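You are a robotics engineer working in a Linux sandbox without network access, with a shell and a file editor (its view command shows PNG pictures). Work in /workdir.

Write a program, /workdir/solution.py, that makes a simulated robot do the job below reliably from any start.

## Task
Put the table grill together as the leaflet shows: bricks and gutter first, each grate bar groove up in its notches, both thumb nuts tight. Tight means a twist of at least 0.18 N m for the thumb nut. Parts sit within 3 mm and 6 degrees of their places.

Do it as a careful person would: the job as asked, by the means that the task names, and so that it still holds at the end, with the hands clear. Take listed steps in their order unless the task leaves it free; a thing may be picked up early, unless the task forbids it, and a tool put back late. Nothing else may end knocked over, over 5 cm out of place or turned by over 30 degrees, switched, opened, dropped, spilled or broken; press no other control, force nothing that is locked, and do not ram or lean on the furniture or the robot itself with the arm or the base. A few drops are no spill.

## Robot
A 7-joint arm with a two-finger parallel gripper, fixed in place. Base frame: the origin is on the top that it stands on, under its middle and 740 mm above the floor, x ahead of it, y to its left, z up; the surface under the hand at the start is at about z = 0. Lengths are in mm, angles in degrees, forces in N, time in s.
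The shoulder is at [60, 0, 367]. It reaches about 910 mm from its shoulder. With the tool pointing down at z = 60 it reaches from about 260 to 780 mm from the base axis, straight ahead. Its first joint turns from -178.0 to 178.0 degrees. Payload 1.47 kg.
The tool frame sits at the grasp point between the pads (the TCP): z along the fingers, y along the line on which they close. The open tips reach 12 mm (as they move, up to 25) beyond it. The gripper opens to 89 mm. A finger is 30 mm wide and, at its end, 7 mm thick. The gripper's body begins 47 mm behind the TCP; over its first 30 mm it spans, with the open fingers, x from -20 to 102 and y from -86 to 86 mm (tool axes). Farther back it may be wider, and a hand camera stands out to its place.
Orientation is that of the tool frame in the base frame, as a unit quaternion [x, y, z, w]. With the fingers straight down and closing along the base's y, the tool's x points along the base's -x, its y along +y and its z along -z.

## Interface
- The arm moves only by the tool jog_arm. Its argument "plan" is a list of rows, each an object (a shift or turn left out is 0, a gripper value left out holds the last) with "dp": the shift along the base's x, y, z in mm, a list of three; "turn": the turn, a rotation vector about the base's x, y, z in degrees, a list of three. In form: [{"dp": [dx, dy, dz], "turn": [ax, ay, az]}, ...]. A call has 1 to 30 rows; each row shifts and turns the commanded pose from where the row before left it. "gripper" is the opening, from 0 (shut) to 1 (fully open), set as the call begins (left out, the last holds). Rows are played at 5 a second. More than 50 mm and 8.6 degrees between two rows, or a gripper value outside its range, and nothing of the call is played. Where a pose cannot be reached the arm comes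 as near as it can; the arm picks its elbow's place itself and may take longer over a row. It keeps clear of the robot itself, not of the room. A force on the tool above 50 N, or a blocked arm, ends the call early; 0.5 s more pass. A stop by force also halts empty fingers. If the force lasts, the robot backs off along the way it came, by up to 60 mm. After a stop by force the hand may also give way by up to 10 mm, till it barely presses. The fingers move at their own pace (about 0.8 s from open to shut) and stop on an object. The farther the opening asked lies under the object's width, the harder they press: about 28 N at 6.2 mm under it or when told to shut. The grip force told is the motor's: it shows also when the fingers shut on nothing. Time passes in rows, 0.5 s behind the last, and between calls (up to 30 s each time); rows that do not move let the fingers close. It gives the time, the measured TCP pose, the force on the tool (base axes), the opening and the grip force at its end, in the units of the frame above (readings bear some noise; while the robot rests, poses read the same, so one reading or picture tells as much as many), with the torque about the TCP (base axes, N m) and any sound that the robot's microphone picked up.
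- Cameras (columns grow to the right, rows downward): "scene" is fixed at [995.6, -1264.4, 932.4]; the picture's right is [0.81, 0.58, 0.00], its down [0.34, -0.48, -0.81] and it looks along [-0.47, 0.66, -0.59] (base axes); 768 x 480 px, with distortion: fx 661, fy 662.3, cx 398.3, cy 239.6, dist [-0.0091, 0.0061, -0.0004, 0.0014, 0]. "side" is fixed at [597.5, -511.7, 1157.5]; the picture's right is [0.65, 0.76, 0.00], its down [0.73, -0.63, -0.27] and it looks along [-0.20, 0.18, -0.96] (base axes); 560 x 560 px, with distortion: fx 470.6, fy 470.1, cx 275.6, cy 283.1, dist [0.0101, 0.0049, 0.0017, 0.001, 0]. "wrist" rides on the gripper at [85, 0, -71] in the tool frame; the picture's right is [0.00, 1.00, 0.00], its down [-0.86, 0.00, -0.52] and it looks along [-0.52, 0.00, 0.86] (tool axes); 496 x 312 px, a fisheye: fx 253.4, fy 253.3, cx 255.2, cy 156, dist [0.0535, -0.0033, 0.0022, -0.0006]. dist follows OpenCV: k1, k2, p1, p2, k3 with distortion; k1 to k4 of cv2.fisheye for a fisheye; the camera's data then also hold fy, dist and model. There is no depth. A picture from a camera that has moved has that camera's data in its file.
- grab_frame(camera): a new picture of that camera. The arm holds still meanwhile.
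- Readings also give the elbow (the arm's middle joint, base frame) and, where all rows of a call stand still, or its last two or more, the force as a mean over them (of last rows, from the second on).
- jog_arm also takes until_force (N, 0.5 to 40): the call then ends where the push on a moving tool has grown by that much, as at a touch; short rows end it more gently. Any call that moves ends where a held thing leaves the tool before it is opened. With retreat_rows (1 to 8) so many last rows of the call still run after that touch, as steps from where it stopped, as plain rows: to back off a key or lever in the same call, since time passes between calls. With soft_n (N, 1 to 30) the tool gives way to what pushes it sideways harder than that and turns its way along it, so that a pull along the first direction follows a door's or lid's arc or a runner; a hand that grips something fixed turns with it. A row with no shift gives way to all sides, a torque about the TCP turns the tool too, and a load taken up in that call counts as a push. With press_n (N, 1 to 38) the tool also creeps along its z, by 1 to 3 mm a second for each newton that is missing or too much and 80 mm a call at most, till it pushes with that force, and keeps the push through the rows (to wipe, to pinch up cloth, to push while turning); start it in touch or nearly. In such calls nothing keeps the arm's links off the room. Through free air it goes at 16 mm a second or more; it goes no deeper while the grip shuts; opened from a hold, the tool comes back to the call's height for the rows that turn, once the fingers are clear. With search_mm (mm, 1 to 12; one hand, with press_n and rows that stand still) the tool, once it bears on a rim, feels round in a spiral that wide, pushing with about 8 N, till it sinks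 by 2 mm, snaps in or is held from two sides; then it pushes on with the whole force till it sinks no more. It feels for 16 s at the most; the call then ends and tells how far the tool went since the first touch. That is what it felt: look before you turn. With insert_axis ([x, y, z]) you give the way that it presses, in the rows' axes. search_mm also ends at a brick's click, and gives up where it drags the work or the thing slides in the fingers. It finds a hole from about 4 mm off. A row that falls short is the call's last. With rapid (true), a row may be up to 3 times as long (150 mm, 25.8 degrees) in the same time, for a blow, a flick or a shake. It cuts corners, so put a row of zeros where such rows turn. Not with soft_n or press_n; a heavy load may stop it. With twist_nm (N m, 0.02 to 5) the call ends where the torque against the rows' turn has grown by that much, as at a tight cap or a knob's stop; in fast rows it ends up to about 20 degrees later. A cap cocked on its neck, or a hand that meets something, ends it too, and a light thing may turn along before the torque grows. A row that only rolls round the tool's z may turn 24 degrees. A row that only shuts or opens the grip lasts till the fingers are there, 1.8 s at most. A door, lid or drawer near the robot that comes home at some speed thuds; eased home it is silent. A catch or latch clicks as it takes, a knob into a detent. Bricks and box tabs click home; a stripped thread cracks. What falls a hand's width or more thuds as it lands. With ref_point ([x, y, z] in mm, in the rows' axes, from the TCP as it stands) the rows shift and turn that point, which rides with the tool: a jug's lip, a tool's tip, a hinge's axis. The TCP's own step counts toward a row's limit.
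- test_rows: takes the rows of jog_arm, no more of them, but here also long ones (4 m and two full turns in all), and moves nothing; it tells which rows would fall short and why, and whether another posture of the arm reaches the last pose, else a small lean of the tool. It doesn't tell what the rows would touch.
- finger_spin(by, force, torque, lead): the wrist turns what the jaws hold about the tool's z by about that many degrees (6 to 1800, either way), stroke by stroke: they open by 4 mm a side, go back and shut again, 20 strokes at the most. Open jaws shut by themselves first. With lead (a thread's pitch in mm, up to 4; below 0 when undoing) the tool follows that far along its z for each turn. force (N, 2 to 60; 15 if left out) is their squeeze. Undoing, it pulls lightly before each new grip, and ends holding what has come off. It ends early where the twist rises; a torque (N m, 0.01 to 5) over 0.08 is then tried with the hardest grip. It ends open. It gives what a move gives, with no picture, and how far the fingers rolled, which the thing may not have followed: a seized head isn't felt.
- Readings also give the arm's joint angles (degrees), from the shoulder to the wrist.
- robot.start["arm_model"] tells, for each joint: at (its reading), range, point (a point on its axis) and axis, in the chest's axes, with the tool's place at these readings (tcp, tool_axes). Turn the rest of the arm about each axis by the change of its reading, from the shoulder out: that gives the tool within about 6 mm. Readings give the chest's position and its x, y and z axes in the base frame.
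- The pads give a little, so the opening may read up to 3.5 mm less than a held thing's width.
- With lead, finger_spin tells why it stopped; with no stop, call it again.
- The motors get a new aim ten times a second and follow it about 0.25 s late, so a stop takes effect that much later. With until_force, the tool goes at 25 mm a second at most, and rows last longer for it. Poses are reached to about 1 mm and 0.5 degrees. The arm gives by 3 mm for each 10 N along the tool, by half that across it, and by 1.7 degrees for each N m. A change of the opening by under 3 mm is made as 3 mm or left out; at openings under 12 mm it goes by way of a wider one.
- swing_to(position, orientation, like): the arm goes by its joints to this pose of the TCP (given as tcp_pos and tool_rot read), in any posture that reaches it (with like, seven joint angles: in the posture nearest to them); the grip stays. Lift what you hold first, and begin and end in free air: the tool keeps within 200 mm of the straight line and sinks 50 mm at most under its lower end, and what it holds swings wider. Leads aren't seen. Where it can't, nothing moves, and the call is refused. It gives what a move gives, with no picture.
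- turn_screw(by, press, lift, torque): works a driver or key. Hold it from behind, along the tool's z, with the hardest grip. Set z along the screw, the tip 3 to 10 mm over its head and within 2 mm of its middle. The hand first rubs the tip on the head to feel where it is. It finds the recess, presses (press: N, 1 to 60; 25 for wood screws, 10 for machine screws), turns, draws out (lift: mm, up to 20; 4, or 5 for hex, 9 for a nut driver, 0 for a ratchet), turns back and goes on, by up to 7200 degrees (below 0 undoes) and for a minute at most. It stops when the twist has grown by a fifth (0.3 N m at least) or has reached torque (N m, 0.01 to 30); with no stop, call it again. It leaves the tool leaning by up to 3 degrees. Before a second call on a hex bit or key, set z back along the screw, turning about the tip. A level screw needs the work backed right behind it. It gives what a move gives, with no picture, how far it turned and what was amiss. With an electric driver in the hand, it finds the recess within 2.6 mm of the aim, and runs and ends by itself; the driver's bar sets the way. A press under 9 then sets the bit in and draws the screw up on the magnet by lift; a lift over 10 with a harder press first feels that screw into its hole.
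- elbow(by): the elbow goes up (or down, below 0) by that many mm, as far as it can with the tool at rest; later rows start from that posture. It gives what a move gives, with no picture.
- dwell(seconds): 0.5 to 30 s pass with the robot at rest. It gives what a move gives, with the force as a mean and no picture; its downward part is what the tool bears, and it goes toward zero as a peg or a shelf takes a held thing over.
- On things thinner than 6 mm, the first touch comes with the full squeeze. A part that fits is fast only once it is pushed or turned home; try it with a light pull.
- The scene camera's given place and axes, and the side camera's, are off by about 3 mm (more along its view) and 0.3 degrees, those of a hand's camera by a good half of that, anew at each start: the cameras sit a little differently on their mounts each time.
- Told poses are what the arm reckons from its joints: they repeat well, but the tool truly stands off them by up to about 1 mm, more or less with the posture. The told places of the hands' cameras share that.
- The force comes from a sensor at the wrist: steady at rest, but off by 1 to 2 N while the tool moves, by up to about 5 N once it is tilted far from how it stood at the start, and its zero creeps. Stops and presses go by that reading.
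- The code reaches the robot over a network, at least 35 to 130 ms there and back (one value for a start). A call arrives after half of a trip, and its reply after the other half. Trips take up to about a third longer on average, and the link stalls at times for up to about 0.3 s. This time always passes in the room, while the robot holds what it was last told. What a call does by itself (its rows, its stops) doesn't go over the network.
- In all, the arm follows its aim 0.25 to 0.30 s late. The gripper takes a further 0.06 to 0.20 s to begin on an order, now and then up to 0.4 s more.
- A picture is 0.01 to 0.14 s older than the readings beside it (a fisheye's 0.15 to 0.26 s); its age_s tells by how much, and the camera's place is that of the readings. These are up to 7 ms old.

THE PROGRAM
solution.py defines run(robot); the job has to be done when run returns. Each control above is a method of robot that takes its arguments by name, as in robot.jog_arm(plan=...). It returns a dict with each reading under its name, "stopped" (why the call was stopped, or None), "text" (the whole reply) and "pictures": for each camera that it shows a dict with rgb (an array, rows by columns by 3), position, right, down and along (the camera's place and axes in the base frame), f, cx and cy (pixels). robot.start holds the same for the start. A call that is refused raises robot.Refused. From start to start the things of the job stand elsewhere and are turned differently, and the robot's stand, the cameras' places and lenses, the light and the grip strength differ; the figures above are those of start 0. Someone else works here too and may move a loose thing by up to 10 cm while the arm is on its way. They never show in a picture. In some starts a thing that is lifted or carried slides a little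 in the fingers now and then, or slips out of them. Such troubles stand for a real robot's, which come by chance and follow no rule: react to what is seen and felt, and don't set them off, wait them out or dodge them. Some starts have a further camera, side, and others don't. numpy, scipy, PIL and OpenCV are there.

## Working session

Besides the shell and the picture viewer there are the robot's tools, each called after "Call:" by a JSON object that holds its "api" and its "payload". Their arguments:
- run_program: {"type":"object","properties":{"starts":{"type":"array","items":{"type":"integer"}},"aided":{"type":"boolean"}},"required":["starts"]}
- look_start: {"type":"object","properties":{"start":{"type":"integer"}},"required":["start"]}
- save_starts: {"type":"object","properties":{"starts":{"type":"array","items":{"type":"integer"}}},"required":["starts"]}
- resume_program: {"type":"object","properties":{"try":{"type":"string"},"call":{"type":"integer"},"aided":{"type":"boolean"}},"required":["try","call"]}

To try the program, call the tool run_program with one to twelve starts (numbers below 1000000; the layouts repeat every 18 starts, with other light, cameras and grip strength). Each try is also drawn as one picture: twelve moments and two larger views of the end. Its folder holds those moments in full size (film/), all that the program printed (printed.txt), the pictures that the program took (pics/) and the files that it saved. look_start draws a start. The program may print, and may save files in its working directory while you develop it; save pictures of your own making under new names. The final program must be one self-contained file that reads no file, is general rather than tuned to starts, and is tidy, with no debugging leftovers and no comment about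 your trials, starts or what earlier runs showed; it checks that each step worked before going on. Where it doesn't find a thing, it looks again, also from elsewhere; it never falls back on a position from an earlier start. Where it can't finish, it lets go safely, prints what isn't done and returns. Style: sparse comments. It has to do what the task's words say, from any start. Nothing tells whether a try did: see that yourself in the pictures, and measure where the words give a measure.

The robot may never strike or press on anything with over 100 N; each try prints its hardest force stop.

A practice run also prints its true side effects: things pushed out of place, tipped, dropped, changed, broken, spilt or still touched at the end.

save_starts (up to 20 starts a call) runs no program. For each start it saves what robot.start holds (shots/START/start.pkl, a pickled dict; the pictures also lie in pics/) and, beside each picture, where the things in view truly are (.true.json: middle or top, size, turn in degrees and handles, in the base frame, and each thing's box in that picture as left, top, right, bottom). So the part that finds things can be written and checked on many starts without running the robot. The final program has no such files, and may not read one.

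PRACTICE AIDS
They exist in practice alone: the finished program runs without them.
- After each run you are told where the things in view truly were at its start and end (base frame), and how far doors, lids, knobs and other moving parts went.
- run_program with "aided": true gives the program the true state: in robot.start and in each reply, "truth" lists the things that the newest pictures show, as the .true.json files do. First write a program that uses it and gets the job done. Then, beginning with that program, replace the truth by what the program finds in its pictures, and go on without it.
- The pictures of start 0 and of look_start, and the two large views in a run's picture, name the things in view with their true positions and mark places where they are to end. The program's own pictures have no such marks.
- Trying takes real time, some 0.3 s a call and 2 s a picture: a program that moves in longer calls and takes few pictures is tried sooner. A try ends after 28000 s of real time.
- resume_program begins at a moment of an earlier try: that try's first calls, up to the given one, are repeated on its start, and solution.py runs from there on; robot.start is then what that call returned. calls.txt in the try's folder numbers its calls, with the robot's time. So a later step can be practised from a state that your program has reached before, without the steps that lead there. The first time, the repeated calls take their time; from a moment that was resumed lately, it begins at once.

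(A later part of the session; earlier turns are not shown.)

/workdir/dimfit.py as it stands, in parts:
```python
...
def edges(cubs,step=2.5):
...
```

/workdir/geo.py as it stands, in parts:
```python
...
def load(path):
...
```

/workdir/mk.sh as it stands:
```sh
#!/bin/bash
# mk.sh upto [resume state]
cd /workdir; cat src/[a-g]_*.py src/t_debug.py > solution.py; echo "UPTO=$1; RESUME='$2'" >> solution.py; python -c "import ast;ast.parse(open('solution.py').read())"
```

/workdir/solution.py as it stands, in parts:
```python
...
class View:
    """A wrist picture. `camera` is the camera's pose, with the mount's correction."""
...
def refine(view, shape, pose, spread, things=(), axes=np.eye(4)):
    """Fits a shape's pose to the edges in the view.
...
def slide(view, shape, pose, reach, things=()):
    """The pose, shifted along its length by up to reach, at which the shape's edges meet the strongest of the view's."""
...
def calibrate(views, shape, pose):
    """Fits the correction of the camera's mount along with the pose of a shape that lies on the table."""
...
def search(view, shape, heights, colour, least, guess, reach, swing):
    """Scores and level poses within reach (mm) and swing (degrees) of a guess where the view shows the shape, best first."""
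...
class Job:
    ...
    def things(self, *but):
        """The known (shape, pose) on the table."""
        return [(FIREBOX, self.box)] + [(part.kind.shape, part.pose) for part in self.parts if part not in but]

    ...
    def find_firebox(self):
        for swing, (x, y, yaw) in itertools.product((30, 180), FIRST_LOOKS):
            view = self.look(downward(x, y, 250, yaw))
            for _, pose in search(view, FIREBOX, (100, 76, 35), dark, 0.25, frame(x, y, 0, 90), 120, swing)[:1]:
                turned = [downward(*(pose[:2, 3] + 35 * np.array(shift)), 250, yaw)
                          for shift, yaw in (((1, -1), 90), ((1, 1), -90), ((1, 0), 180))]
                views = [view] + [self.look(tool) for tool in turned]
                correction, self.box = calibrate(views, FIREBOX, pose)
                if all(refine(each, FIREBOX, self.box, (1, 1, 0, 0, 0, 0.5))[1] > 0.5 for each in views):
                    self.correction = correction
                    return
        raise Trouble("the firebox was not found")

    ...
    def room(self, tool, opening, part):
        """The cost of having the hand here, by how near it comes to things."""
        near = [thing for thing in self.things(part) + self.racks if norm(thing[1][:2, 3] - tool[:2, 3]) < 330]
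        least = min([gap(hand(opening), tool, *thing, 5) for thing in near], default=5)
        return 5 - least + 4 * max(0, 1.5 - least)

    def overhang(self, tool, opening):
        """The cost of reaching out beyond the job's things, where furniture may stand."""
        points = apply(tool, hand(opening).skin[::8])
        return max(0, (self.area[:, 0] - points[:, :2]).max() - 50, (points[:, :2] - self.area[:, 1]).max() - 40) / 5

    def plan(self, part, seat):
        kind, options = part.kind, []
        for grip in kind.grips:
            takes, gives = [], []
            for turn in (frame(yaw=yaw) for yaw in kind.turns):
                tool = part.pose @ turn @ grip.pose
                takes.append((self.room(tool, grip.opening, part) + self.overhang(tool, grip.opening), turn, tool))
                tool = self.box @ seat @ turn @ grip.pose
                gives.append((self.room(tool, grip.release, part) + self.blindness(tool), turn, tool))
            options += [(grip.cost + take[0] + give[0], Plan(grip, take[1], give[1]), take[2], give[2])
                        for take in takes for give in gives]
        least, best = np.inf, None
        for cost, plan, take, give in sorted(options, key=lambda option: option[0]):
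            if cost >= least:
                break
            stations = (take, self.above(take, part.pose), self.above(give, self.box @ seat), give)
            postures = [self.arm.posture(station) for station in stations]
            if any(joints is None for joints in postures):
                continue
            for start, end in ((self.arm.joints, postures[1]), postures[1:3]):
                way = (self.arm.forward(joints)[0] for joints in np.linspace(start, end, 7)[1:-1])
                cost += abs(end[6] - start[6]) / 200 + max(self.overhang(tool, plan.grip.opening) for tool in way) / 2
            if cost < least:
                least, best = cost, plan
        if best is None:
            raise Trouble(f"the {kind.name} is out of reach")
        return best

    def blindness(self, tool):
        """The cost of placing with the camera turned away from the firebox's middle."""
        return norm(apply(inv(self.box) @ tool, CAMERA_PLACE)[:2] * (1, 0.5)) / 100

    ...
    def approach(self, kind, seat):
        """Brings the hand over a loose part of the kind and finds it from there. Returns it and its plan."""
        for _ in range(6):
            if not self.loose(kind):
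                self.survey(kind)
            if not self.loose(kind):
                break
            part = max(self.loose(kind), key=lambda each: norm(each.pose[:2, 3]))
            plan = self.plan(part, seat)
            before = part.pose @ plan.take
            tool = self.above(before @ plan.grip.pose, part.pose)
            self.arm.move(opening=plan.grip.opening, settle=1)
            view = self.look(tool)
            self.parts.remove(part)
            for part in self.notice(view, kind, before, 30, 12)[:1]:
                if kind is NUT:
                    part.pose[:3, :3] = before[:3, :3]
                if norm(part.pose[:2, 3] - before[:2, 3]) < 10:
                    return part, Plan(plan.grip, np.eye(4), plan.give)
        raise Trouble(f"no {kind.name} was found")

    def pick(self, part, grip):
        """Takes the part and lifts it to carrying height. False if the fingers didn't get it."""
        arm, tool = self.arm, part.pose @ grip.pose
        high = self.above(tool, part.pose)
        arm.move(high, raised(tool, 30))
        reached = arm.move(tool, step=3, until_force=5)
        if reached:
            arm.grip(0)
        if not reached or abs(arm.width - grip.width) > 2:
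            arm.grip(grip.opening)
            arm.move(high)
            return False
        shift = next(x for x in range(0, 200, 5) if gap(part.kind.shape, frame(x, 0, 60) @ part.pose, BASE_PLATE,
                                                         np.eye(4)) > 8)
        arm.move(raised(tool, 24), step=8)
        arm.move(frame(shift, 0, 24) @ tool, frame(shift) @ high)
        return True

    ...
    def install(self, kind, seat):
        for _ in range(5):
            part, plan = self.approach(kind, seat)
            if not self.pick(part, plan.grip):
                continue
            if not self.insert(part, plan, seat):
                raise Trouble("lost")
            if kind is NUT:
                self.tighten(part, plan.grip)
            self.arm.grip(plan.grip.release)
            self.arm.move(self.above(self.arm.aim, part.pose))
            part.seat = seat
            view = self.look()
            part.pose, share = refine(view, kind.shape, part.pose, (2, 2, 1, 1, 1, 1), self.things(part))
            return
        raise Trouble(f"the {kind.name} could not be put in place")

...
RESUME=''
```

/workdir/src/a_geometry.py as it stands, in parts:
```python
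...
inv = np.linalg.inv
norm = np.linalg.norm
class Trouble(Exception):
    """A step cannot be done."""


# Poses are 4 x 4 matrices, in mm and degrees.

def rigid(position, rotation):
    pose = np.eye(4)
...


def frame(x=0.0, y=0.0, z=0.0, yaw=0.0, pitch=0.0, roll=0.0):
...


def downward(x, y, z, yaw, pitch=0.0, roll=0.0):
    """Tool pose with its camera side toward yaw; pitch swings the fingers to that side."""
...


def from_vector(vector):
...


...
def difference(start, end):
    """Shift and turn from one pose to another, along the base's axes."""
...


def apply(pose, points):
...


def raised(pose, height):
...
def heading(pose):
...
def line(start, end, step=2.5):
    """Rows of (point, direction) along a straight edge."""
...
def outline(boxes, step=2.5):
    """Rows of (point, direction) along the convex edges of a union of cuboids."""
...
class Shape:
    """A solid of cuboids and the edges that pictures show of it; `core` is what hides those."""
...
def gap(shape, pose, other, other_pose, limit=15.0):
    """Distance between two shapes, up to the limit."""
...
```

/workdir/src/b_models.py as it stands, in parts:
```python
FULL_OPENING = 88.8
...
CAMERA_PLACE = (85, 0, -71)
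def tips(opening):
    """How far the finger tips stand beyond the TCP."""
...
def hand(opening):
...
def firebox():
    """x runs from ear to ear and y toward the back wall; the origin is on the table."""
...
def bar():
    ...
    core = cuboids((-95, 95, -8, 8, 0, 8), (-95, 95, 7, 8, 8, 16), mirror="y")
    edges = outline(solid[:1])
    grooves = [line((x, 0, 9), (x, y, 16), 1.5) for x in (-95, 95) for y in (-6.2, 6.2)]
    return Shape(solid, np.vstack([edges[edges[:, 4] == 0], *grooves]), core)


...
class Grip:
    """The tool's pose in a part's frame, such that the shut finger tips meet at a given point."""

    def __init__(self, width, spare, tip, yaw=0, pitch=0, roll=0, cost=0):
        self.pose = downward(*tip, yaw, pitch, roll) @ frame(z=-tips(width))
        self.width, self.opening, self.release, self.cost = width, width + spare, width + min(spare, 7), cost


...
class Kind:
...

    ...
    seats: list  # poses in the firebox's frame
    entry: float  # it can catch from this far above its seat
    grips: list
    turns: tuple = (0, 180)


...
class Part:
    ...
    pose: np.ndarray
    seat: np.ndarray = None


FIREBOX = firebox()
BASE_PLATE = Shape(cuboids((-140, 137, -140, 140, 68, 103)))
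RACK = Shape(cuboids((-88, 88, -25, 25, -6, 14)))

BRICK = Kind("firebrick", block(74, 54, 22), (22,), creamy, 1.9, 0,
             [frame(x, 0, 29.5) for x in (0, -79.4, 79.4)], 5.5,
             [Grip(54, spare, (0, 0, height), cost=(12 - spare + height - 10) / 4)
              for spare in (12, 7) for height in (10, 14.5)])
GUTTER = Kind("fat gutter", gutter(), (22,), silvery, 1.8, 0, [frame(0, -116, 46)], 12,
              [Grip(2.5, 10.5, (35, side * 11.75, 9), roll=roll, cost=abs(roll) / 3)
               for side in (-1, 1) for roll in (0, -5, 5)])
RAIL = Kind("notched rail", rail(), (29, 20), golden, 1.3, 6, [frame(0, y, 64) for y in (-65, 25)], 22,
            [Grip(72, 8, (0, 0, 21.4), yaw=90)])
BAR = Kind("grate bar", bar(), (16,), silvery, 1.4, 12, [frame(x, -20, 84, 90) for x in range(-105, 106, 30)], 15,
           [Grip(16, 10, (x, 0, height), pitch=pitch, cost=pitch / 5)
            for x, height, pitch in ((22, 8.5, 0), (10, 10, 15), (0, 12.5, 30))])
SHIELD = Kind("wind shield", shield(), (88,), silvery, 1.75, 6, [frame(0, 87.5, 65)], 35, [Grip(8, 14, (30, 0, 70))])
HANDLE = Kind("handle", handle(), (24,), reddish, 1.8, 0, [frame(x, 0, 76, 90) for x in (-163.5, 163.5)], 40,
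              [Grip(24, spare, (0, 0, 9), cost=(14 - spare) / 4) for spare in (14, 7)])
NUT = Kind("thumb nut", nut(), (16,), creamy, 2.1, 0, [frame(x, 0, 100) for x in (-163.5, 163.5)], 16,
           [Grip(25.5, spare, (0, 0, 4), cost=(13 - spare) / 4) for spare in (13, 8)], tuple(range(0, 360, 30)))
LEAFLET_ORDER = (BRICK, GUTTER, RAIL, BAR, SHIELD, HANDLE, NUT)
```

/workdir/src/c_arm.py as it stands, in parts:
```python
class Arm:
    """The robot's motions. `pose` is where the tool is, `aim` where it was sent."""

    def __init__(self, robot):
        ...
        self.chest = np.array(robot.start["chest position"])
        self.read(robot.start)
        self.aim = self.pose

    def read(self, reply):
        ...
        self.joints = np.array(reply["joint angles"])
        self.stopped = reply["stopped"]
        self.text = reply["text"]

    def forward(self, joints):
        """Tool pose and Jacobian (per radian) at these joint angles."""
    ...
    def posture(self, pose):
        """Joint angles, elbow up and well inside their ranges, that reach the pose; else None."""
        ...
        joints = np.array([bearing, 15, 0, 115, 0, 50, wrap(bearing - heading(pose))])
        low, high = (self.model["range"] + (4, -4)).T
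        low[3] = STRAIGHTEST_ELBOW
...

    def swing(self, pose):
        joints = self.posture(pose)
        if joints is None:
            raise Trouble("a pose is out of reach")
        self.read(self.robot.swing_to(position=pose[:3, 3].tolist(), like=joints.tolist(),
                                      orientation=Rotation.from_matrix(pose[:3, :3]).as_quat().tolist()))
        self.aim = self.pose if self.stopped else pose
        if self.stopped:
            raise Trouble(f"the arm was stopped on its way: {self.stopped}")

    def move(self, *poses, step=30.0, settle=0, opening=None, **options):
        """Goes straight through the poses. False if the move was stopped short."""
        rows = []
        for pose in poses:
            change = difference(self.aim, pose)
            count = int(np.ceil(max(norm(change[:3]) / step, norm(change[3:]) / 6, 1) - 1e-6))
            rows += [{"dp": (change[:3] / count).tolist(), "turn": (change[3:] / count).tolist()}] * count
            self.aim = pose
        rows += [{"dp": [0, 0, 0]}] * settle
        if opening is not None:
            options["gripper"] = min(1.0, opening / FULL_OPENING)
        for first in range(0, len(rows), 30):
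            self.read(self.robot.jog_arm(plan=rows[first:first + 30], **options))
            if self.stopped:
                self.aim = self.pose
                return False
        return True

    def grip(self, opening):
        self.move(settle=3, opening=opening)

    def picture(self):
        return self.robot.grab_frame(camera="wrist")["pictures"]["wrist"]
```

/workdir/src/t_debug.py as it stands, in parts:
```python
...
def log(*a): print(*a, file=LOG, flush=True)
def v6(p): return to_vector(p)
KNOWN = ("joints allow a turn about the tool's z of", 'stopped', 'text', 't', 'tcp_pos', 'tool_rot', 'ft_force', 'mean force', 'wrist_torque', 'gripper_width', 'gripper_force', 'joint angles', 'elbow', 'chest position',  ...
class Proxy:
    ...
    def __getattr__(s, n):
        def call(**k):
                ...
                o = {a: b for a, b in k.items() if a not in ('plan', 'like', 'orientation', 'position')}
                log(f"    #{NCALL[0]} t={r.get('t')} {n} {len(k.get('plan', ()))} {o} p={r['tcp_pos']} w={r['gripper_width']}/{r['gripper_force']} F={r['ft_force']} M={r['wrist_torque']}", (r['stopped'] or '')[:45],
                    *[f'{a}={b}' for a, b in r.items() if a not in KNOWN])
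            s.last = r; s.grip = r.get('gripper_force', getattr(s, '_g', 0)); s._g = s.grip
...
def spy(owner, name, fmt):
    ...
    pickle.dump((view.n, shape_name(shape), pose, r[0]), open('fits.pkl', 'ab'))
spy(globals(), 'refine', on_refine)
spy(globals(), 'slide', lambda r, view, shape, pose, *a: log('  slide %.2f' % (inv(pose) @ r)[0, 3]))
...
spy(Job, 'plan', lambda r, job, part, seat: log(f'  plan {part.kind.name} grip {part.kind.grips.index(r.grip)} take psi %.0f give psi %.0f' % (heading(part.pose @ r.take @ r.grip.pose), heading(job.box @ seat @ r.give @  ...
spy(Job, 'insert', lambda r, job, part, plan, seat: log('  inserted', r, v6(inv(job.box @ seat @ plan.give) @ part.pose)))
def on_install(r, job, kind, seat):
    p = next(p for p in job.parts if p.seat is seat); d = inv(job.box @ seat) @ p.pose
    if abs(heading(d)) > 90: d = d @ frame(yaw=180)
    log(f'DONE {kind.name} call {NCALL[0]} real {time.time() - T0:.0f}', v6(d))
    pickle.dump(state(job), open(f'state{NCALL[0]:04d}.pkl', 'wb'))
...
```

View /workdir/v/a.png

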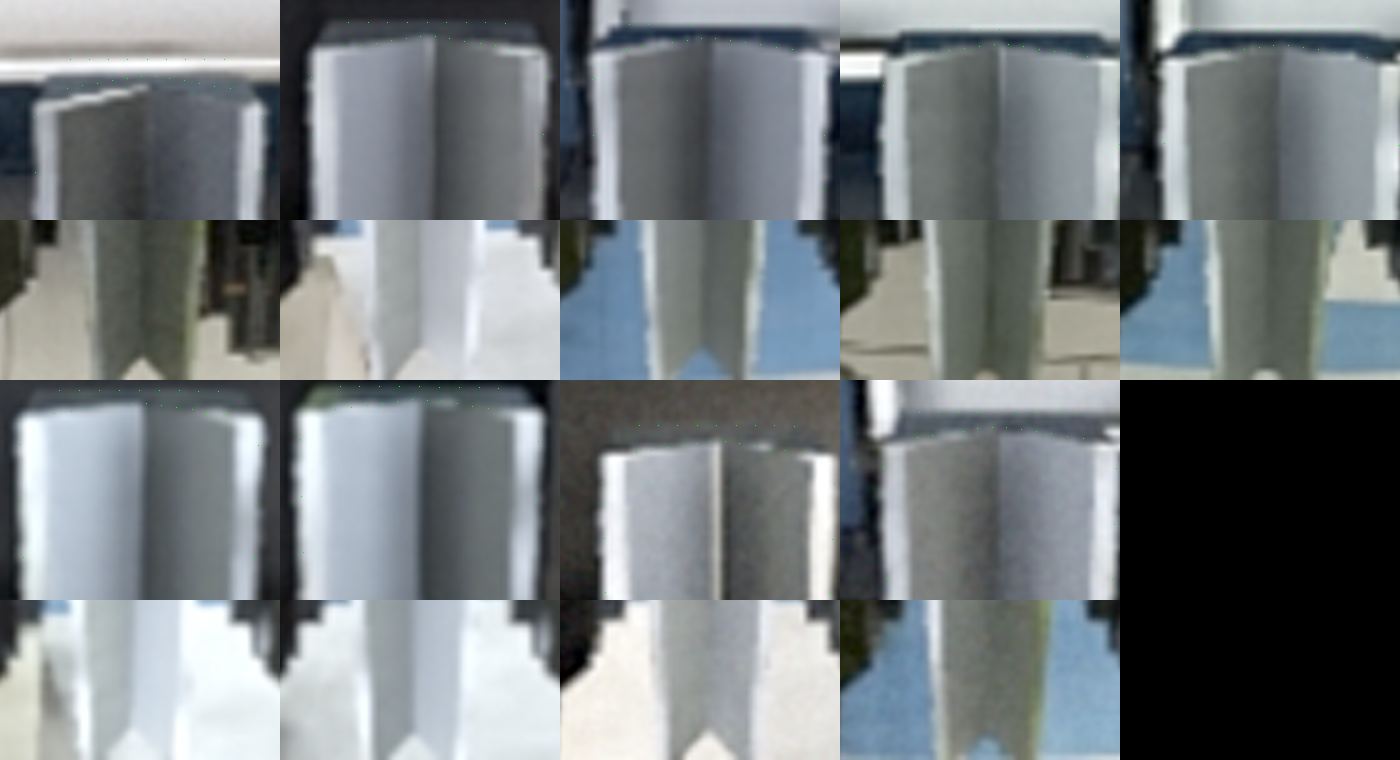

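```bash
cd /workdir; cp -r src src_old020; python - <<'E'
import re
def sub(f,a,b,c=1):
    s=open(f).read(); assert a in s,(f,a); open(f,'w').write(s.replace(a,b,c))
sub('src/a_geometry.py','''    """A step cannot be done."""
''','''    """A step cannot be done."""


class Lost(Trouble):
    """The held part has left the fingers."""
''')
f='src/b_models.py'
sub(f,'''    edges = outline(solid[:1])
    grooves = [line((x, 0, 9), (x, y, 16), 1.5) for x in (-95, 95) for y in (-6.2, 6.2)]
    return Shape(solid, np.vstack([edges[edges[:, 4] == 0], *grooves]), core)''','''    edges = outline(solid[:1])
    grooves = [line((x, 0, 9), (x, y, 16), 1.5) for x in (-95, 95) for y in (-6.2, 6.2)]
    return Shape(solid, np.vstack([edges[(edges[:, 4] == 0) | (edges[:, 2] == 0)], *grooves]), core)''')
sub(f,'''        self.pose = downward(*tip, yaw, pitch, roll) @ frame(z=-tips(width))
''','''        self.pose = downward(*tip, yaw, pitch, roll) @ frame(z=-tips(width))
        self.held = frame(z=tips(width)) @ inv(downward(*tip, yaw, pitch))
''')
sub(f,'''    """The tool's pose in a part's frame, such that the shut finger tips meet at a given point."""''','''    """Where the shut finger tips meet on a part. `pose` is the tool's to the part, `held` the part's to the tool."""''')
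sub(f,'''    entry: float  # it can catch from this far above its seat
''','''    entry: float  # it can catch from this far above its seat
    slack: float  # and is past all catches at this height
''')
sub(f,'''    seat: np.ndarray = None
''','''    seat: np.ndarray = None
    held: np.ndarray = None
''')
sub(f,'FIREBOX = firebox()\n','FIREBOX = firebox()\nFIREBOX_TOP = Shape(FIREBOX.solid, FIREBOX.edges[FIREBOX.edges[:, 2] > 40])\n')
sub(f,"79.4)], 5.5,","79.4)], 5.5, 2.8,")
sub(f,"46)], 12,","46)], 12, 6,")
sub(f,"25)], 22,","25)], 22, 6,")
sub(f,"30)], 15,","30)], 9, 2.5,")
sub(f,"65)], 35, [Grip","65)], 35, 6,\n              [Grip")
sub(f,"163.5)], 40,","163.5)], 40, 6,")
sub(f,"163.5)], 16,","163.5)], 16, 9,")
f='src/c_arm.py'
s=open(f).read()
s=s[:s.index('    def swing(self')]+'''    def swing(self, pose):
        joints = self.posture(pose)
        if joints is None:
            raise Trouble("a pose is out of reach")
        self.aim = pose
        self.read(self.robot.swing_to(position=pose[:3, 3].tolist(), like=joints.tolist(),
                                      orientation=Rotation.from_matrix(pose[:3, :3]).as_quat().tolist()))
        if self.stopped:
            raise Trouble(f"the arm was stopped on its way: {self.stopped}")

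    def move(self, pose, step=30.0, **options):
        """Goes straight to the pose. False if the move was stopped short."""
        start, change, self.aim = self.aim, difference(self.aim, pose), pose
        count = int(np.ceil(max(norm(change[:3]) / step, norm(change[3:]) / 6, 1)))
        rows = [{"dp": (change[:3] / count).tolist(), "turn": (change[3:] / count).tolist()}] * count
        for first in range(0, count, 30):
            self.read(self.robot.jog_arm(plan=rows[first:first + 30], **options))
            if "row's line" in self.stopped:
                done = np.clip(difference(start, self.pose)[:3] @ change[:3] / (change[:3] @ change[:3] + 1e-6), 0, 1)
                self.aim = rigid(start[:3, 3] + done * change[:3], from_vector(done * change)[:3, :3] @ start[:3, :3])
            if self.stopped:
                return False
        return True

    def move_to_height(self, height, step=30.0, **options):
        return self.move(raised(self.aim, height - self.aim[2, 3]), step, **options)

    def wait(self, rows=2, **options):
        self.read(self.robot.jog_arm(plan=[{"dp": [0, 0, 0]}] * rows, **options))

    def grip(self, opening):
        self.holding = None
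        self.wait(3, gripper=min(1.0, opening / FULL_OPENING))

    def picture(self):
        return self.robot.grab_frame(camera="wrist")["pictures"]["wrist"]
'''
s=s.replace('''        self.read(robot.start)
''','''        self.holding = None
        self.read(robot.start)
''').replace('''        self.stopped = reply["stopped"]
        self.text = reply["text"]
''','''        self.stopped = reply["stopped"] or ""
        if self.stopped:
            self.aim = self.pose
        if self.holding and ("left the tool" in self.stopped or self.width < self.holding / 2):
            self.holding = None
            raise Lost("a part slipped out of the fingers")
''').replace('''`aim` where it was sent."""''','''`aim` where it was sent, `holding` the width of what it holds."""''').replace("+ (4, -4)","+ (2, -2)")
open(f,'w').write(s)
E
cat > src/e_job.py <<'E'


CARRY_HEIGHT = 130
ATTEMPTS = 8
FIRST_LOOKS = ((290, -330, 0), (420, -120, 0), (250, -520, -90))
# Camera places (x and y from the firebox, yaw, pitch) and what tends to lie there.
LOOKOUTS = (
    ((260, -90, 0, 20), (BRICK, NUT)),
    ((260, 190, 0, 20), (NUT, HANDLE, BRICK)),
    ((175, 290, 0, 10), (RAIL, GUTTER, SHIELD, HANDLE)),
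    ((80, 390, 90, 10), (RAIL, GUTTER, SHIELD, HANDLE)),
    ((80, -340, -90, 20), (BAR,)),
)
FURTHER_LOOKOUTS = ((260, 290, 0, 20), (130, 350, 90, 10), (150, 230, 0, 10), (170, 0, 0, 10), (260, -120, 0, 20),
                    (170, -300, -90, 20), (0, -340, -90, 20))
NUDGES = [frame(yaw=137.5 * k) @ frame(0.55 * np.sqrt(k + 1)) @ frame(yaw=-137.5 * k) for k in range(1, 19)]


@dataclass
class Plan:
    """How to move a part: by which grip, and by how much it is turned where it is taken and where it is put."""

    grip: Grip
    take: np.ndarray
    give: np.ndarray


class Job:
    def __init__(self, robot):
        self.arm = Arm(robot)
        self.correction = np.eye(4)
        self.box = None
        self.parts = []
        self.racks = []
        self.area = None

    def things(self, *but):
        """The known (shape, pose) on the table."""
        return [(FIREBOX, self.box)] + [(part.kind.shape, part.pose if part.seat is None else self.box @ part.seat)
                                        for part in self.parts if part not in but]

    def loose(self, kind):
        return [part for part in self.parts if part.kind is kind and part.seat is None]

    def missing(self, kind):
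        return len(kind.seats) - sum(part.kind is kind for part in self.parts)

    def look(self, pose=None):
        if pose is not None:
            self.arm.swing(pose)
        self.arm.wait()
        return View(self.arm.picture(), self.arm.pose, self.arm.width, self.correction)

    # Finding things

    def find_firebox(self):
        for swing, (x, y, yaw) in itertools.product((30, 180), FIRST_LOOKS):
            view = self.look(downward(x, y, 250, yaw))
            for _, pose in search(view, FIREBOX, (100, 76, 35), dark, 0.25, frame(x, y, 0, 90), 120, swing)[:1]:
                turned = [downward(*(pose[:2, 3] + 35 * np.array(shift)), 250, yaw)
                          for shift, yaw in (((1, -1), 90), ((1, 1), -90), ((1, 0), 180))]
                views = [view] + [self.look(tool) for tool in turned]
                correction, self.box = calibrate(views, FIREBOX, pose)
                if all(refine(each, FIREBOX, self.box, (1, 1, 0, 0, 0, 0.5))[1] > 0.5 for each in views):
                    self.correction = correction
                    return
        raise Trouble("the firebox was not found")

    def track_firebox(self, view):
        """The firebox's pose as this view shows it."""
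        things = self.things()[1:]
        pose, share = refine(view, FIREBOX_TOP, self.box, (0.5, 0.5, 0, 0, 0, 0.2), things)
        if share > 0.55 and norm(difference(self.box, pose)) < 1.5:
            return pose
        for _, guess in search(view, FIREBOX_TOP, (100, 76), dark, 0, self.box, 110, 25)[:1]:
            for start in (pose, guess):
                other, better = refine(view, FIREBOX_TOP, start, (4, 4, 0, 0, 0, 2), things)
                if better > max(share, 0.45):
                    pose, share = other, better
        if share < 0.45:
            raise Trouble("the firebox is not where it was")
        self.box = pose
        return pose

    def notice(self, view, kind, guess, reach, swing):
        """Notes a further loose part of the kind, if the view shows one around the guess, and returns it."""
        things, swing = self.things(), 0 if kind is NUT else swing
        for score, pose in search(view, kind.shape, kind.levels, kind.colour, kind.score - 1, guess, reach, swing):
            if any(gap(kind.shape, pose, *thing) < -3 for thing in things):
                continue
            pose, share = refine(view, kind.shape, pose, (4, 4, 0, 0, 0, 3 * (swing > 0)), things)
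            if kind in (BAR, SHIELD, GUTTER):
                pose = slide(view, kind.shape, pose, 8, things)
                pose, share = refine(view, kind.shape, pose, (1, 1, 0, 0, 0, 1), things)
            if score + share > kind.score and all(gap(kind.shape, pose, *thing) > -1 for thing in things):
                self.parts.append(Part(kind, pose))
                things = self.things()
                yield self.parts[-1]

    def survey(self, *kinds):
        further = [(place, LEAFLET_ORDER) for place in FURTHER_LOOKOUTS]
        for (x, y, yaw, pitch), likely in (*LOOKOUTS, *further):
            wanted = [kind for kind in likely if kind in kinds and self.missing(kind)]
            camera = downward(*(self.box[:2, 3] + (x, y)), 305, yaw, pitch)
            tool = camera @ inv(frame(*CAMERA_PLACE))
            if not wanted or self.arm.posture(tool) is None:
                continue
            view = self.look(tool)
            for kind in wanted:
                guess = frame(*apply(camera, (-150, 0, 250))[:2], kind.rest, 90 * (kind is BAR))
                swing = 90 if kind in (BRICK, HANDLE) or likely is LEAFLET_ORDER else 30
                list(itertools.islice(self.notice(view, kind, guess, 230, swing), self.missing(kind)))

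    # Planning

    def room(self, tool, opening, part):
        """The cost of having the hand here, by how near it comes to things."""
        near = [thing for thing in self.things(part) + self.racks if norm(thing[1][:2, 3] - tool[:2, 3]) < 330]
        least = min([gap(hand(opening), tool, *thing, 5) for thing in near], default=5)
        return 5 - least + 4 * max(0, 1.5 - least)

    def overhang(self, tool, opening):
        """The cost of reaching out beyond the job's things, where furniture may stand."""
        points = apply(tool, hand(opening).skin[::8])
        return max(0, (self.area[:, 0] - points[:, :2]).max() - 50, (points[:, :2] - self.area[:, 1]).max() - 40) / 5

    def blindness(self, tool):
        """The cost of placing with the camera turned away from the firebox's middle."""
        return norm(apply(inv(self.box) @ tool, CAMERA_PLACE)[:2] * (1, 0.5)) / 100

    def above(self, tool, pose):
        """The tool's pose for carrying a part over this pose: clear of the robot's foot, leaning in from the table's end."""
        x, y, z = tool[:3, 3]
        height = CARRY_HEIGHT + 25 * any(part.kind is SHIELD and part.seat is not None for part in self.parts)
        lean = frame(roll=np.clip((y - self.box[1, 3] - 290) / 4.3, 0, 20))
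        return rigid((max(x, 305) if abs(y) < 190 else x, y, z + height - pose[2, 3]), (lean @ tool)[:3, :3])

    def plan(self, part, seat):
        kind, options = part.kind, []
        for grip in kind.grips:
            takes, gives = [], []
            for turn in (frame(yaw=yaw) for yaw in kind.turns):
                tool = part.pose @ turn @ grip.pose
                takes.append((self.room(tool, grip.opening, part) + self.overhang(tool, grip.opening), turn, tool))
                tool = self.box @ seat @ turn @ inv(grip.held)
                gives.append((self.room(tool, grip.release, part) + self.blindness(tool), turn, tool))
            options += [(grip.cost + take[0] + give[0], Plan(grip, take[1], give[1]), take[2], give[2])
                        for take in takes for give in gives]
        least, best = np.inf, None
        for cost, plan, take, give in sorted(options, key=lambda option: option[0]):
            if cost >= least:
                break
            stations = (take, self.above(take, part.pose), self.above(give, self.box @ seat), give)
            postures = [self.arm.posture(station) for station in stations]
            if any(joints is None for joints in postures):
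                continue
            for start, end in ((self.arm.joints, postures[1]), postures[1:3]):
                way = (self.arm.forward(joints)[0] for joints in np.linspace(start, end, 7)[1:-1])
                cost += abs(end[6] - start[6]) / 200 + max(self.overhang(tool, plan.grip.opening) for tool in way) / 2
            if cost < least:
                least, best = cost, plan
        if best is None:
            raise Trouble(f"the {kind.name} is out of reach")
        return best

    # Handling

    def approach(self, kind, seat):
        """Brings the hand over a loose part of the kind and finds it from there. Returns it and its plan."""
        for _ in range(ATTEMPTS):
            if not self.loose(kind):
                break
            part = max(self.loose(kind), key=lambda each: norm(each.pose[:2, 3]))
            plan = self.plan(part, seat)
            expected = part.pose @ plan.take
            self.arm.grip(plan.grip.opening)
            view = self.look(self.above(expected @ plan.grip.pose, expected))
            self.parts.remove(part)
            part = next(self.notice(view, kind, expected, 20, 8), None)
            if part and norm(difference(expected, part.pose)) < 8:
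                return part, Plan(plan.grip, np.eye(4), plan.give)
            if not part and not next(self.notice(view, kind, expected, 120, 90), None):
                self.survey(kind)
        raise Trouble(f"no {kind.name} was found")

    def pick(self, part, grip):
        """Takes the part and lifts it to carrying height. False if the fingers didn't get it."""
        arm, tool = self.arm, part.pose @ grip.pose
        high = self.above(tool, part.pose)
        reached = arm.move(raised(tool, 30)) and arm.move(tool, step=3, until_force=5)
        if reached:
            arm.grip(0)
        if not reached or abs(arm.width - grip.width) > 2:
            arm.grip(grip.opening)
            arm.move(raised(tool, 30))
            arm.move(high)
            return False
        arm.holding = arm.width
        part.held = frame(*apply(inv(arm.pose), tool[:3, 3]) * (1, 0, 1)) @ grip.held
        arm.move(raised(tool, 24), step=8)
        if high[0, 3] > tool[0, 3]:
            arm.move(frame(high[0, 3] - tool[0, 3]) @ arm.aim)
        arm.move(high)
        return True

    def lower(self, goal, entry, slack):
        """Feels the held part down until the tool is within slack of the goal, trying around where it catches."""
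        arm, level = self.arm, goal[2, 3]
        arm.move(raised(goal, entry + 20))
        arm.move(raised(goal, entry + 3), step=2.5, until_force=2)
        centre, nudges, lowest = arm.aim, iter(NUDGES), np.inf
        while True:
            arm.move_to_height(level - 2, step=0.8, until_force=1.5)
            height = arm.pose[2, 3] - level
            if height < slack:
                return True
            arm.move_to_height(level + height + 3)
            if height < lowest - 2.5:
                centre, nudges, lowest = arm.aim, iter(NUDGES), height
                continue
            nudge = next(nudges, None)
            if nudge is None:
                return False
            arm.move(frame(z=arm.aim[2, 3] - centre[2, 3]) @ nudge @ centre, step=1, until_force=3)

    def insert(self, part, plan, seat):
        """Sets the held part into its seat. False if it doesn't go in."""
        kind, target = part.kind, self.box @ seat @ plan.give
        view = self.look(self.above(target @ inv(part.held), target))
        spread = (1, 0.3, 1, 0.5, 0.1, 0.5) if kind is RAIL else (1, 0.3, 0.5, 0.1, 0.2, 0.3)
        part.pose, _ = refine(view, kind.shape, view.tool @ part.held, spread, axes=inv(part.held))
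        part.held = inv(view.tool) @ part.pose
        goal = self.track_firebox(view) @ seat @ plan.give @ inv(part.held)
        return self.lower(goal, kind.entry, kind.slack)

    def rise(self, part):
        """Lifts the hand straight out and up to carrying height."""
        pose = self.arm.aim @ part.held
        self.arm.move(raised(self.arm.aim, part.kind.entry + 20), step=10)
        self.arm.move(self.above(pose @ inv(part.held), pose))

    def let_go(self, part, grip):
        self.arm.grip(grip.release)
        self.rise(part)

    def put_back(self, part, grip, home):
        """Returns the held part to where it was taken, so that it can be gripped anew."""
        arm, tool = self.arm, home @ inv(part.held)
        self.rise(part)
        high = self.above(tool, home)
        arm.swing(high)
        arm.move(frame(high[0, 3] - tool[0, 3], 0, 35) @ tool)
        if not self.lower(tool, 15, 12):
            raise Trouble(f"the {part.kind.name} could not be put back")
        arm.move_to_height(tool[2, 3] - 1, step=1, until_force=6)
        part.pose = home
        self.let_go(part, grip)

    def tighten(self, part):
        arm = self.arm
        arm.holding = None
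        for _ in range(5):
            arm.read(arm.robot.finger_spin(by=900, torque=0.26, lead=1))
            arm.aim = arm.pose
            if arm.stopped:
                break

    def is_seated(self, part, seat):
        target = self.box @ seat
        pose, share = refine(self.look(), part.kind.shape, target, (2, 2, 0.5, 0.2, 0.2, 1), self.things(part))
        return share > 0.3 and norm(difference(target, pose)[:3]) < 3

    def install(self, kind, seat):
        for _ in range(ATTEMPTS):
            if not self.loose(kind):
                self.survey(kind)
            part, plan = self.approach(kind, seat)
            home = part.pose
            try:
                if not self.pick(part, plan.grip):
                    continue
                if not self.insert(part, plan, seat):
                    self.put_back(part, plan.grip, home)
                    continue
            except Lost:
                part.pose = home
                self.rise(part)
                continue
            if kind is NUT:
                self.tighten(part)
            self.let_go(part, plan.grip)
            self.is_seated(part, seat)
            part.seat = seat
            return
        raise Trouble(f"the {kind.name} could not be put in place")

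    def prepare(self):
        self.find_firebox()
        self.survey(*LEAFLET_ORDER)
        self.racks = [(RACK, part.pose) for part in self.loose(RAIL) + self.loose(SHIELD)]
        points = np.vstack([apply(pose, shape.skin) for shape, pose in self.things()])
        self.area = np.c_[points.min(0), points.max(0)][:2]
E
python - <<'E'
def sub(f,a,b,c=1):
    s=open(f).read(); assert a in s,(f,a); open(f,'w').write(s.replace(a,b,c))
f='/workdir/src/t_debug.py'
sub(f,"spy(Job, 'insert', lambda r, job, part, plan, seat: log('  inserted', r, v6(inv(job.box @ seat @ plan.give) @ part.pose)))",
'''spy(Job, 'track_firebox', lambda r, job, view: log('  box off', v6(inv(job.box) @ r)[[0, 1, 5]]))
_lower = Job.lower
def lower(job, goal, entry, slack):
    arm = job.arm; mv = arm.move; tries = []
    def move(pose, step=30.0, **o):
        r = mv(pose, step, **o)
        if o.get('until_force') == 1.5:
            d = difference(goal, arm.pose); R = job.box[:3, :3].T
            tries.append(1); log('  TRY uvz', R @ d[:3], 'rot', R @ d[3:], 'F', R @ arm.force, 'M', R @ arm.torque)
        return r
    arm.move = move
    try: r = _lower(job, goal, entry, slack)
    finally: del arm.move
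    log('  LOWER', r, len(tries))
    if r and FEEL and entry in (12, 22, 35) and arm.holding:
        home = arm.aim; arm.move(raised(home, 4)); mid = arm.aim; out = []
        for axis in (0, 1):
            e = job.box[:3, axis]; ends = []
            for sign in (1, -1):
                arm.move(frame(*e * 3.5 * sign) @ mid, step=0.5, until_force=1.5)
                ends.append(difference(goal, arm.pose)[:3] @ e); arm.move(mid)
            out += ['uv'[axis], np.array(ends), 'mid %.2f' % np.mean(ends)]
        log('  WINDOW', entry, *out); arm.move(home, step=1)
    return r
Job.lower = lower
spy(Job, 'put_back', lambda r, *a: log('PUT BACK'))
spy(Job, 'is_seated', lambda r, *a: log('  SEATED', r))
_prepare = Job.prepare
def prepare(job):
    _prepare(job)
    for (x, y, yaw, pitch) in EXTRA: job.look(downward(*(job.box[:2, 3] + (x, y)), 305, yaw, pitch) @ inv(frame(*CAMERA_PLACE)))
Job.prepare = prepare
FEEL = False; EXTRA = []''')
sub(f,'''    p = next(p for p in job.parts if p.seat is seat); d = inv(job.box @ seat) @ p.pose
    if abs(heading(d)) > 90: d = d @ frame(yaw=180)
    log(f'DONE {kind.name} call {NCALL[0]} real {time.time() - T0:.0f}', v6(d))''','''    log(f'DONE {kind.name} call {NCALL[0]} real {time.time() - T0:.0f}')''')
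sub(f,"(r['stopped'] or '')[:45],\n                    *[f'{a}={b}' for a, b in r.items() if a not in KNOWN])","(r['stopped'] or '')[:70],\n                    *[f'{a}={b}' for a, b in r.items() if a not in KNOWN and 'stopped' not in a])")
sub(f,"spy(globals(), 'refine', on_refine)","spy(globals(), 'refine', on_refine)")
sub('/workdir/mk.sh','''echo "UPTO=$1; RESUME='$2'" >> solution.py''','''echo "UPTO=$1; RESUME='$2'; $3" >> solution.py''')
E
cat > off.py <<'E'
exec(open('/workdir/dev.py').read().split("if __name__")[0])
def loadjob(path):
    s=pickle.load(open(path,'rb'));job=Job.__new__(Job);arm=job.arm=Arm.__new__(Arm);arm.model,arm.chest=s['model'],s['chest'];arm.aim=arm.pose=s['aim'];arm.joints=arm.posture(s['aim'])
    job.correction, job.box, job.area, job.racks = s['correction'], s['box'], s['area'], [(RACK, p) for p in s['racks']]
    job.parts = [Part(LEAFLET_ORDER[k], p, None if q is None else min(LEAFLET_ORDER[k].seats, key=lambda x: norm(x - q))) for k, p, q in s['parts']]
    return job
def firststate(d): return sorted(glob.glob(d+'/state*.pkl'))[0]
E
cat > t.py <<'E'
exec(open('/workdir/off.py').read())
for s in range(1,13):
    job=loadjob(firststate(f'runs/020_start{s}'));o=[];sinks=[]
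    o.append([int(job.arm.posture(downward(*(job.box[:2, 3] + (x, y)), 305, yaw, pitch) @ inv(frame(*CAMERA_PLACE))) is not None) for x,y,yaw,pitch in [l[0] for l in LOOKOUTS]+list(FURTHER_LOOKOUTS)])
    for kind in LEAFLET_ORDER:
        for seat in kind.seats:
            if not job.loose(kind): continue
            part=max(job.loose(kind), key=lambda each: norm(each.pose[:2, 3]))
            try: p=job.plan(part,seat)
            except Trouble as e: o.append('XXX'+kind.name);part.seat=seat;continue
            take=part.pose@p.take@p.grip.pose;give=job.box@seat@p.give@inv(p.grip.held)
            a,b=job.above(take,part.pose),job.above(give,job.box@seat);ja,jb=job.arm.posture(a),job.arm.posture(b)
            low=min(apply(job.arm.forward(j)[0]@p.grip.held,kind.shape.skin)[:,2].min() for j in np.linspace(ja,jb,12)[4:])
            g=min(gap(kind.shape,job.arm.forward(j)[0]@p.grip.held,*t,40) for j in np.linspace(ja,jb,12) for t in job.things(part)+[(BASE_PLATE,np.eye(4))])
            o.append(f'{kind.name.split()[-1][:3]}{kind.grips.index(p.grip)}:{job.room(take,p.grip.opening,part):.0f}/{job.room(give,p.grip.release,part):.0f}/{g:.0f}')
            part.seat=seat;job.arm.joints=jb
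    print(s,*o)
E
time python t.py
```

```text
1 [1, 1, 1, 1, 1, 1, 1, 1, 1, 1, 1, 1] fir1:0/0/40 fir1:0/0/31 fir1:0/0/32 rai0:0/0/30 rai0:0/0/20 bar0:4/8/16 bar0:3/8/20 bar0:3/8/20 bar0:4/8/31 bar0:3/8/31 bar0:3/8/30 bar0:3/8/31 bar0:0/8/31 han0:0/1/14 han0:0/0/14 nut0:0/0/14 nut0:0/1/29
2 [1, 1, 1, 1, 1, 1, 1, 1, 1, 1, 1, 1] fir1:0/0/40 fir1:0/0/31 fir1:0/0/32 gut0:0/0/15 rai0:0/0/29 rai0:0/0/18 bar2:3/15/2 bar1:3/13/17 bar0:3/8/29 bar0:3/8/29 bar0:3/8/31 bar0:3/8/31 bar0:5/8/31 bar0:0/8/31 shi0:0/0/18 han0:0/1/39 han0:0/1/39 nut0:0/0/39 nut0:0/1/40
3 [1, 1, 1, 1, 1, 1, 1, 1, 1, 1, 1, 1] fir1:0/0/40 fir1:1/0/31 fir1:0/0/32 gut0:0/0/19 rai0:0/0/30 rai0:0/0/20 bar2:3/15/-2 bar1:4/13/16 bar1:3/13/13 bar0:3/8/27 bar0:3/8/30 bar0:3/8/31 bar0:4/8/31 bar0:0/8/31 shi0:0/0/23 han0:0/1/39 han0:0/1/39 nut0:0/0/39 nut0:0/0/39
4 [1, 1, 1, 1, 1, 1, 1, 1, 1, 1, 1, 1] fir1:0/0/40 fir1:0/0/31 fir1:0/0/32 gut1:0/0/18 rai0:0/0/30 rai0:0/0/16 bar2:3/15/5 bar2:3/15/5 bar1:3/13/18 bar0:3/8/28 bar0:3/8/31 bar0:3/8/31 bar0:3/8/31 bar0:0/8/21 shi0:0/0/16 han0:0/1/39 han0:0/1/39 nut0:0/0/39 nut0:0/1/40
5 [1, 1, 1, 1, 1, 1, 1, 1, 1, 1, 1, 1] fir1:0/0/40 fir1:1/0/31 fir1:0/0/32 gut3:0/0/36 rai0:0/0/27 rai0:0/0/22 bar2:4/15/0 bar1:5/13/16 bar0:3/8/25 bar0:3/8/27 bar0:5/8/31 bar0:3/8/31 bar0:4/8/25 bar0:0/8/26 shi0:0/0/18 han0:0/1/39 han0:0/1/39 nut0:0/1/39 nut0:0/0/39
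6 [1, 1, 1, 1, 1, 1, 1, 1, 1, 1, 1, 1] fir1:1/0/40 fir1:0/0/31 fir1:0/0/32 gut3:0/0/22 rai0:0/0/30 rai0:0/0/19 bar1:3/13/15 bar0:3/8/22 bar0:3/8/25 bar0:4/8/31 bar0:3/8/31 bar0:3/8/31 bar0:3/8/29 bar0:0/8/31 shi0:0/0/19 han0:0/1/39 han0:0/1/39 nut0:0/1/39 nut0:0/0/40
7 [1, 1, 1, 1, 1, 1, 1, 1, 1, 1, 1, 1] fir1:1/0/40 fir1:0/0/31 fir1:0/0/32 gut1:0/0/18 rai0:0/0/26 rai0:0/0/20 bar2:3/15/1 bar1:3/13/16 bar0:3/8/27 bar0:5/8/27 bar0:3/8/31 bar0:3/8/31 bar0:3/8/31 bar0:0/8/30 shi0:0/0/19 han0:0/0/39 han0:0/1/39 nut0:0/0/39 nut0:0/0/40
8 [1, 1, 1, 1, 1, 1, 1, 1, 1, 1, 1, 1] fir1:0/0/40 fir1:0/0/31 fir1:0/0/32 gut3:0/0/32 rai0:0/0/30 rai0:0/0/18 bar1:6/13/15 bar0:7/8/22 bar0:2/8/25 bar0:6/8/31 bar0:2/8/31 bar0:8/8/31 bar0:3/8/28 bar0:0/8/28 shi0:0/0/18 han0:0/1/39 han0:0/1/39 nut0:0/0/39 nut0:0/1/40
9 [1, 1, 1, 1, 1, 1, 1, 1, 1, 1, 1, 1] fir1:2/0/40 fir1:0/0/31 fir1:0/0/32 gut3:0/0/32 rai0:0/0/30 rai0:0/0/17 bar0:3/8/21 bar0:4/8/22 bar0:3/8/31 bar0:3/8/31 bar0:4/8/31 bar0:3/8/31 bar0:4/8/29 bar0:0/8/31 shi0:0/0/16 han0:0/1/39 han0:0/0/39 nut0:0/1/39 nut0:0/1/40
10 [1, 1, 1, 1, 1, 1, 1, 1, 1, 1, 1, 1] fir1:0/0/40 fir1:0/0/31 fir1:0/0/32 gut0:0/0/4 rai0:0/0/27 rai0:0/0/21 bar1:5/13/14 bar0:3/8/21 bar0:3/8/22 bar0:3/8/31 bar0:3/8/31 bar0:3/8/28 bar0:3/8/25 bar0:0/8/26 han0:0/0/14 han0:0/1/14 nut0:0/1/14 nut0:0/0/14
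11 [1, 1, 1, 1, 1, 1, 1, 1, 1, 1, 1, 1] fir1:0/0/40 fir1:0/0/31 fir1:0/0/32 gut3:0/0/36 rai0:0/0/30 rai0:0/0/20 bar1:4/13/13 bar0:3/8/21 bar0:5/8/23 bar0:3/8/26 bar0:3/8/27 bar0:3/8/28 bar0:4/8/28 bar0:0/8/31 shi0:0/0/25 han0:0/1/39 han0:0/0/39 nut0:0/1/39 nut0:0/1/39
12 [1, 1, 1, 1, 1, 1, 1, 1, 1, 1, 1, 1] fir1:0/0/40 fir1:0/0/31 fir1:0/0/32 gut4:0/0/26 rai0:0/0/30 rai0:0/0/19 bar1:7/13/10 bar1:3/13/10 bar0:3/8/19 bar0:5/8/22 bar0:3/8/25 bar0:3/8/28 bar1:5/13/29 bar1:0/13/30 shi0:0/0/22 han0:0/1/39 han0:0/1/39 nut0:0/0/39 nut0:0/1/39
real	0m44.115s
user	0m44.016s
sys	0m0.126s
```

```bash
cd /workdir; python - <<'E'
def sub(f,a,b,c=1):
    s=open(f).read(); assert a in s,(f,a); open(f,'w').write(s.replace(a,b,c))
f='src/e_job.py'
sub(f,'CARRY_HEIGHT = 130','CARRY_HEIGHT = 155')
sub(f,'''        height = CARRY_HEIGHT + 25 * any(part.kind is SHIELD and part.seat is not None for part in self.parts)
''','')
sub(f,'z + height - pose[2, 3]','z + CARRY_HEIGHT - pose[2, 3]')
E
sed -i "s/    print(s,\*o)/    print(s,min(int(x.split('\/')[-1]) for x in o[1:] if 'X' not in x),[x for x in o[1:] if 'X' in x or int(x.split('\/')[-1])<30])/" t.py; python t.py; ./mk.sh 7 '' 'FEEL=True; EXTRA=[(175,290,0,10),(80,390,90,10),(130,350,90,10)]'
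```

```text
1 39 []
2 27 ['gut0:0/0/28', 'bar2:3/15/27']
3 23 ['bar2:3/15/23']
4 27 ['bar2:3/15/27']
5 25 ['bar2:4/15/25']
6 39 []
7 27 ['bar2:3/15/27']
8 39 []
9 39 []
10 20 ['gut0:0/0/20']
11 38 []
12 35 []
```

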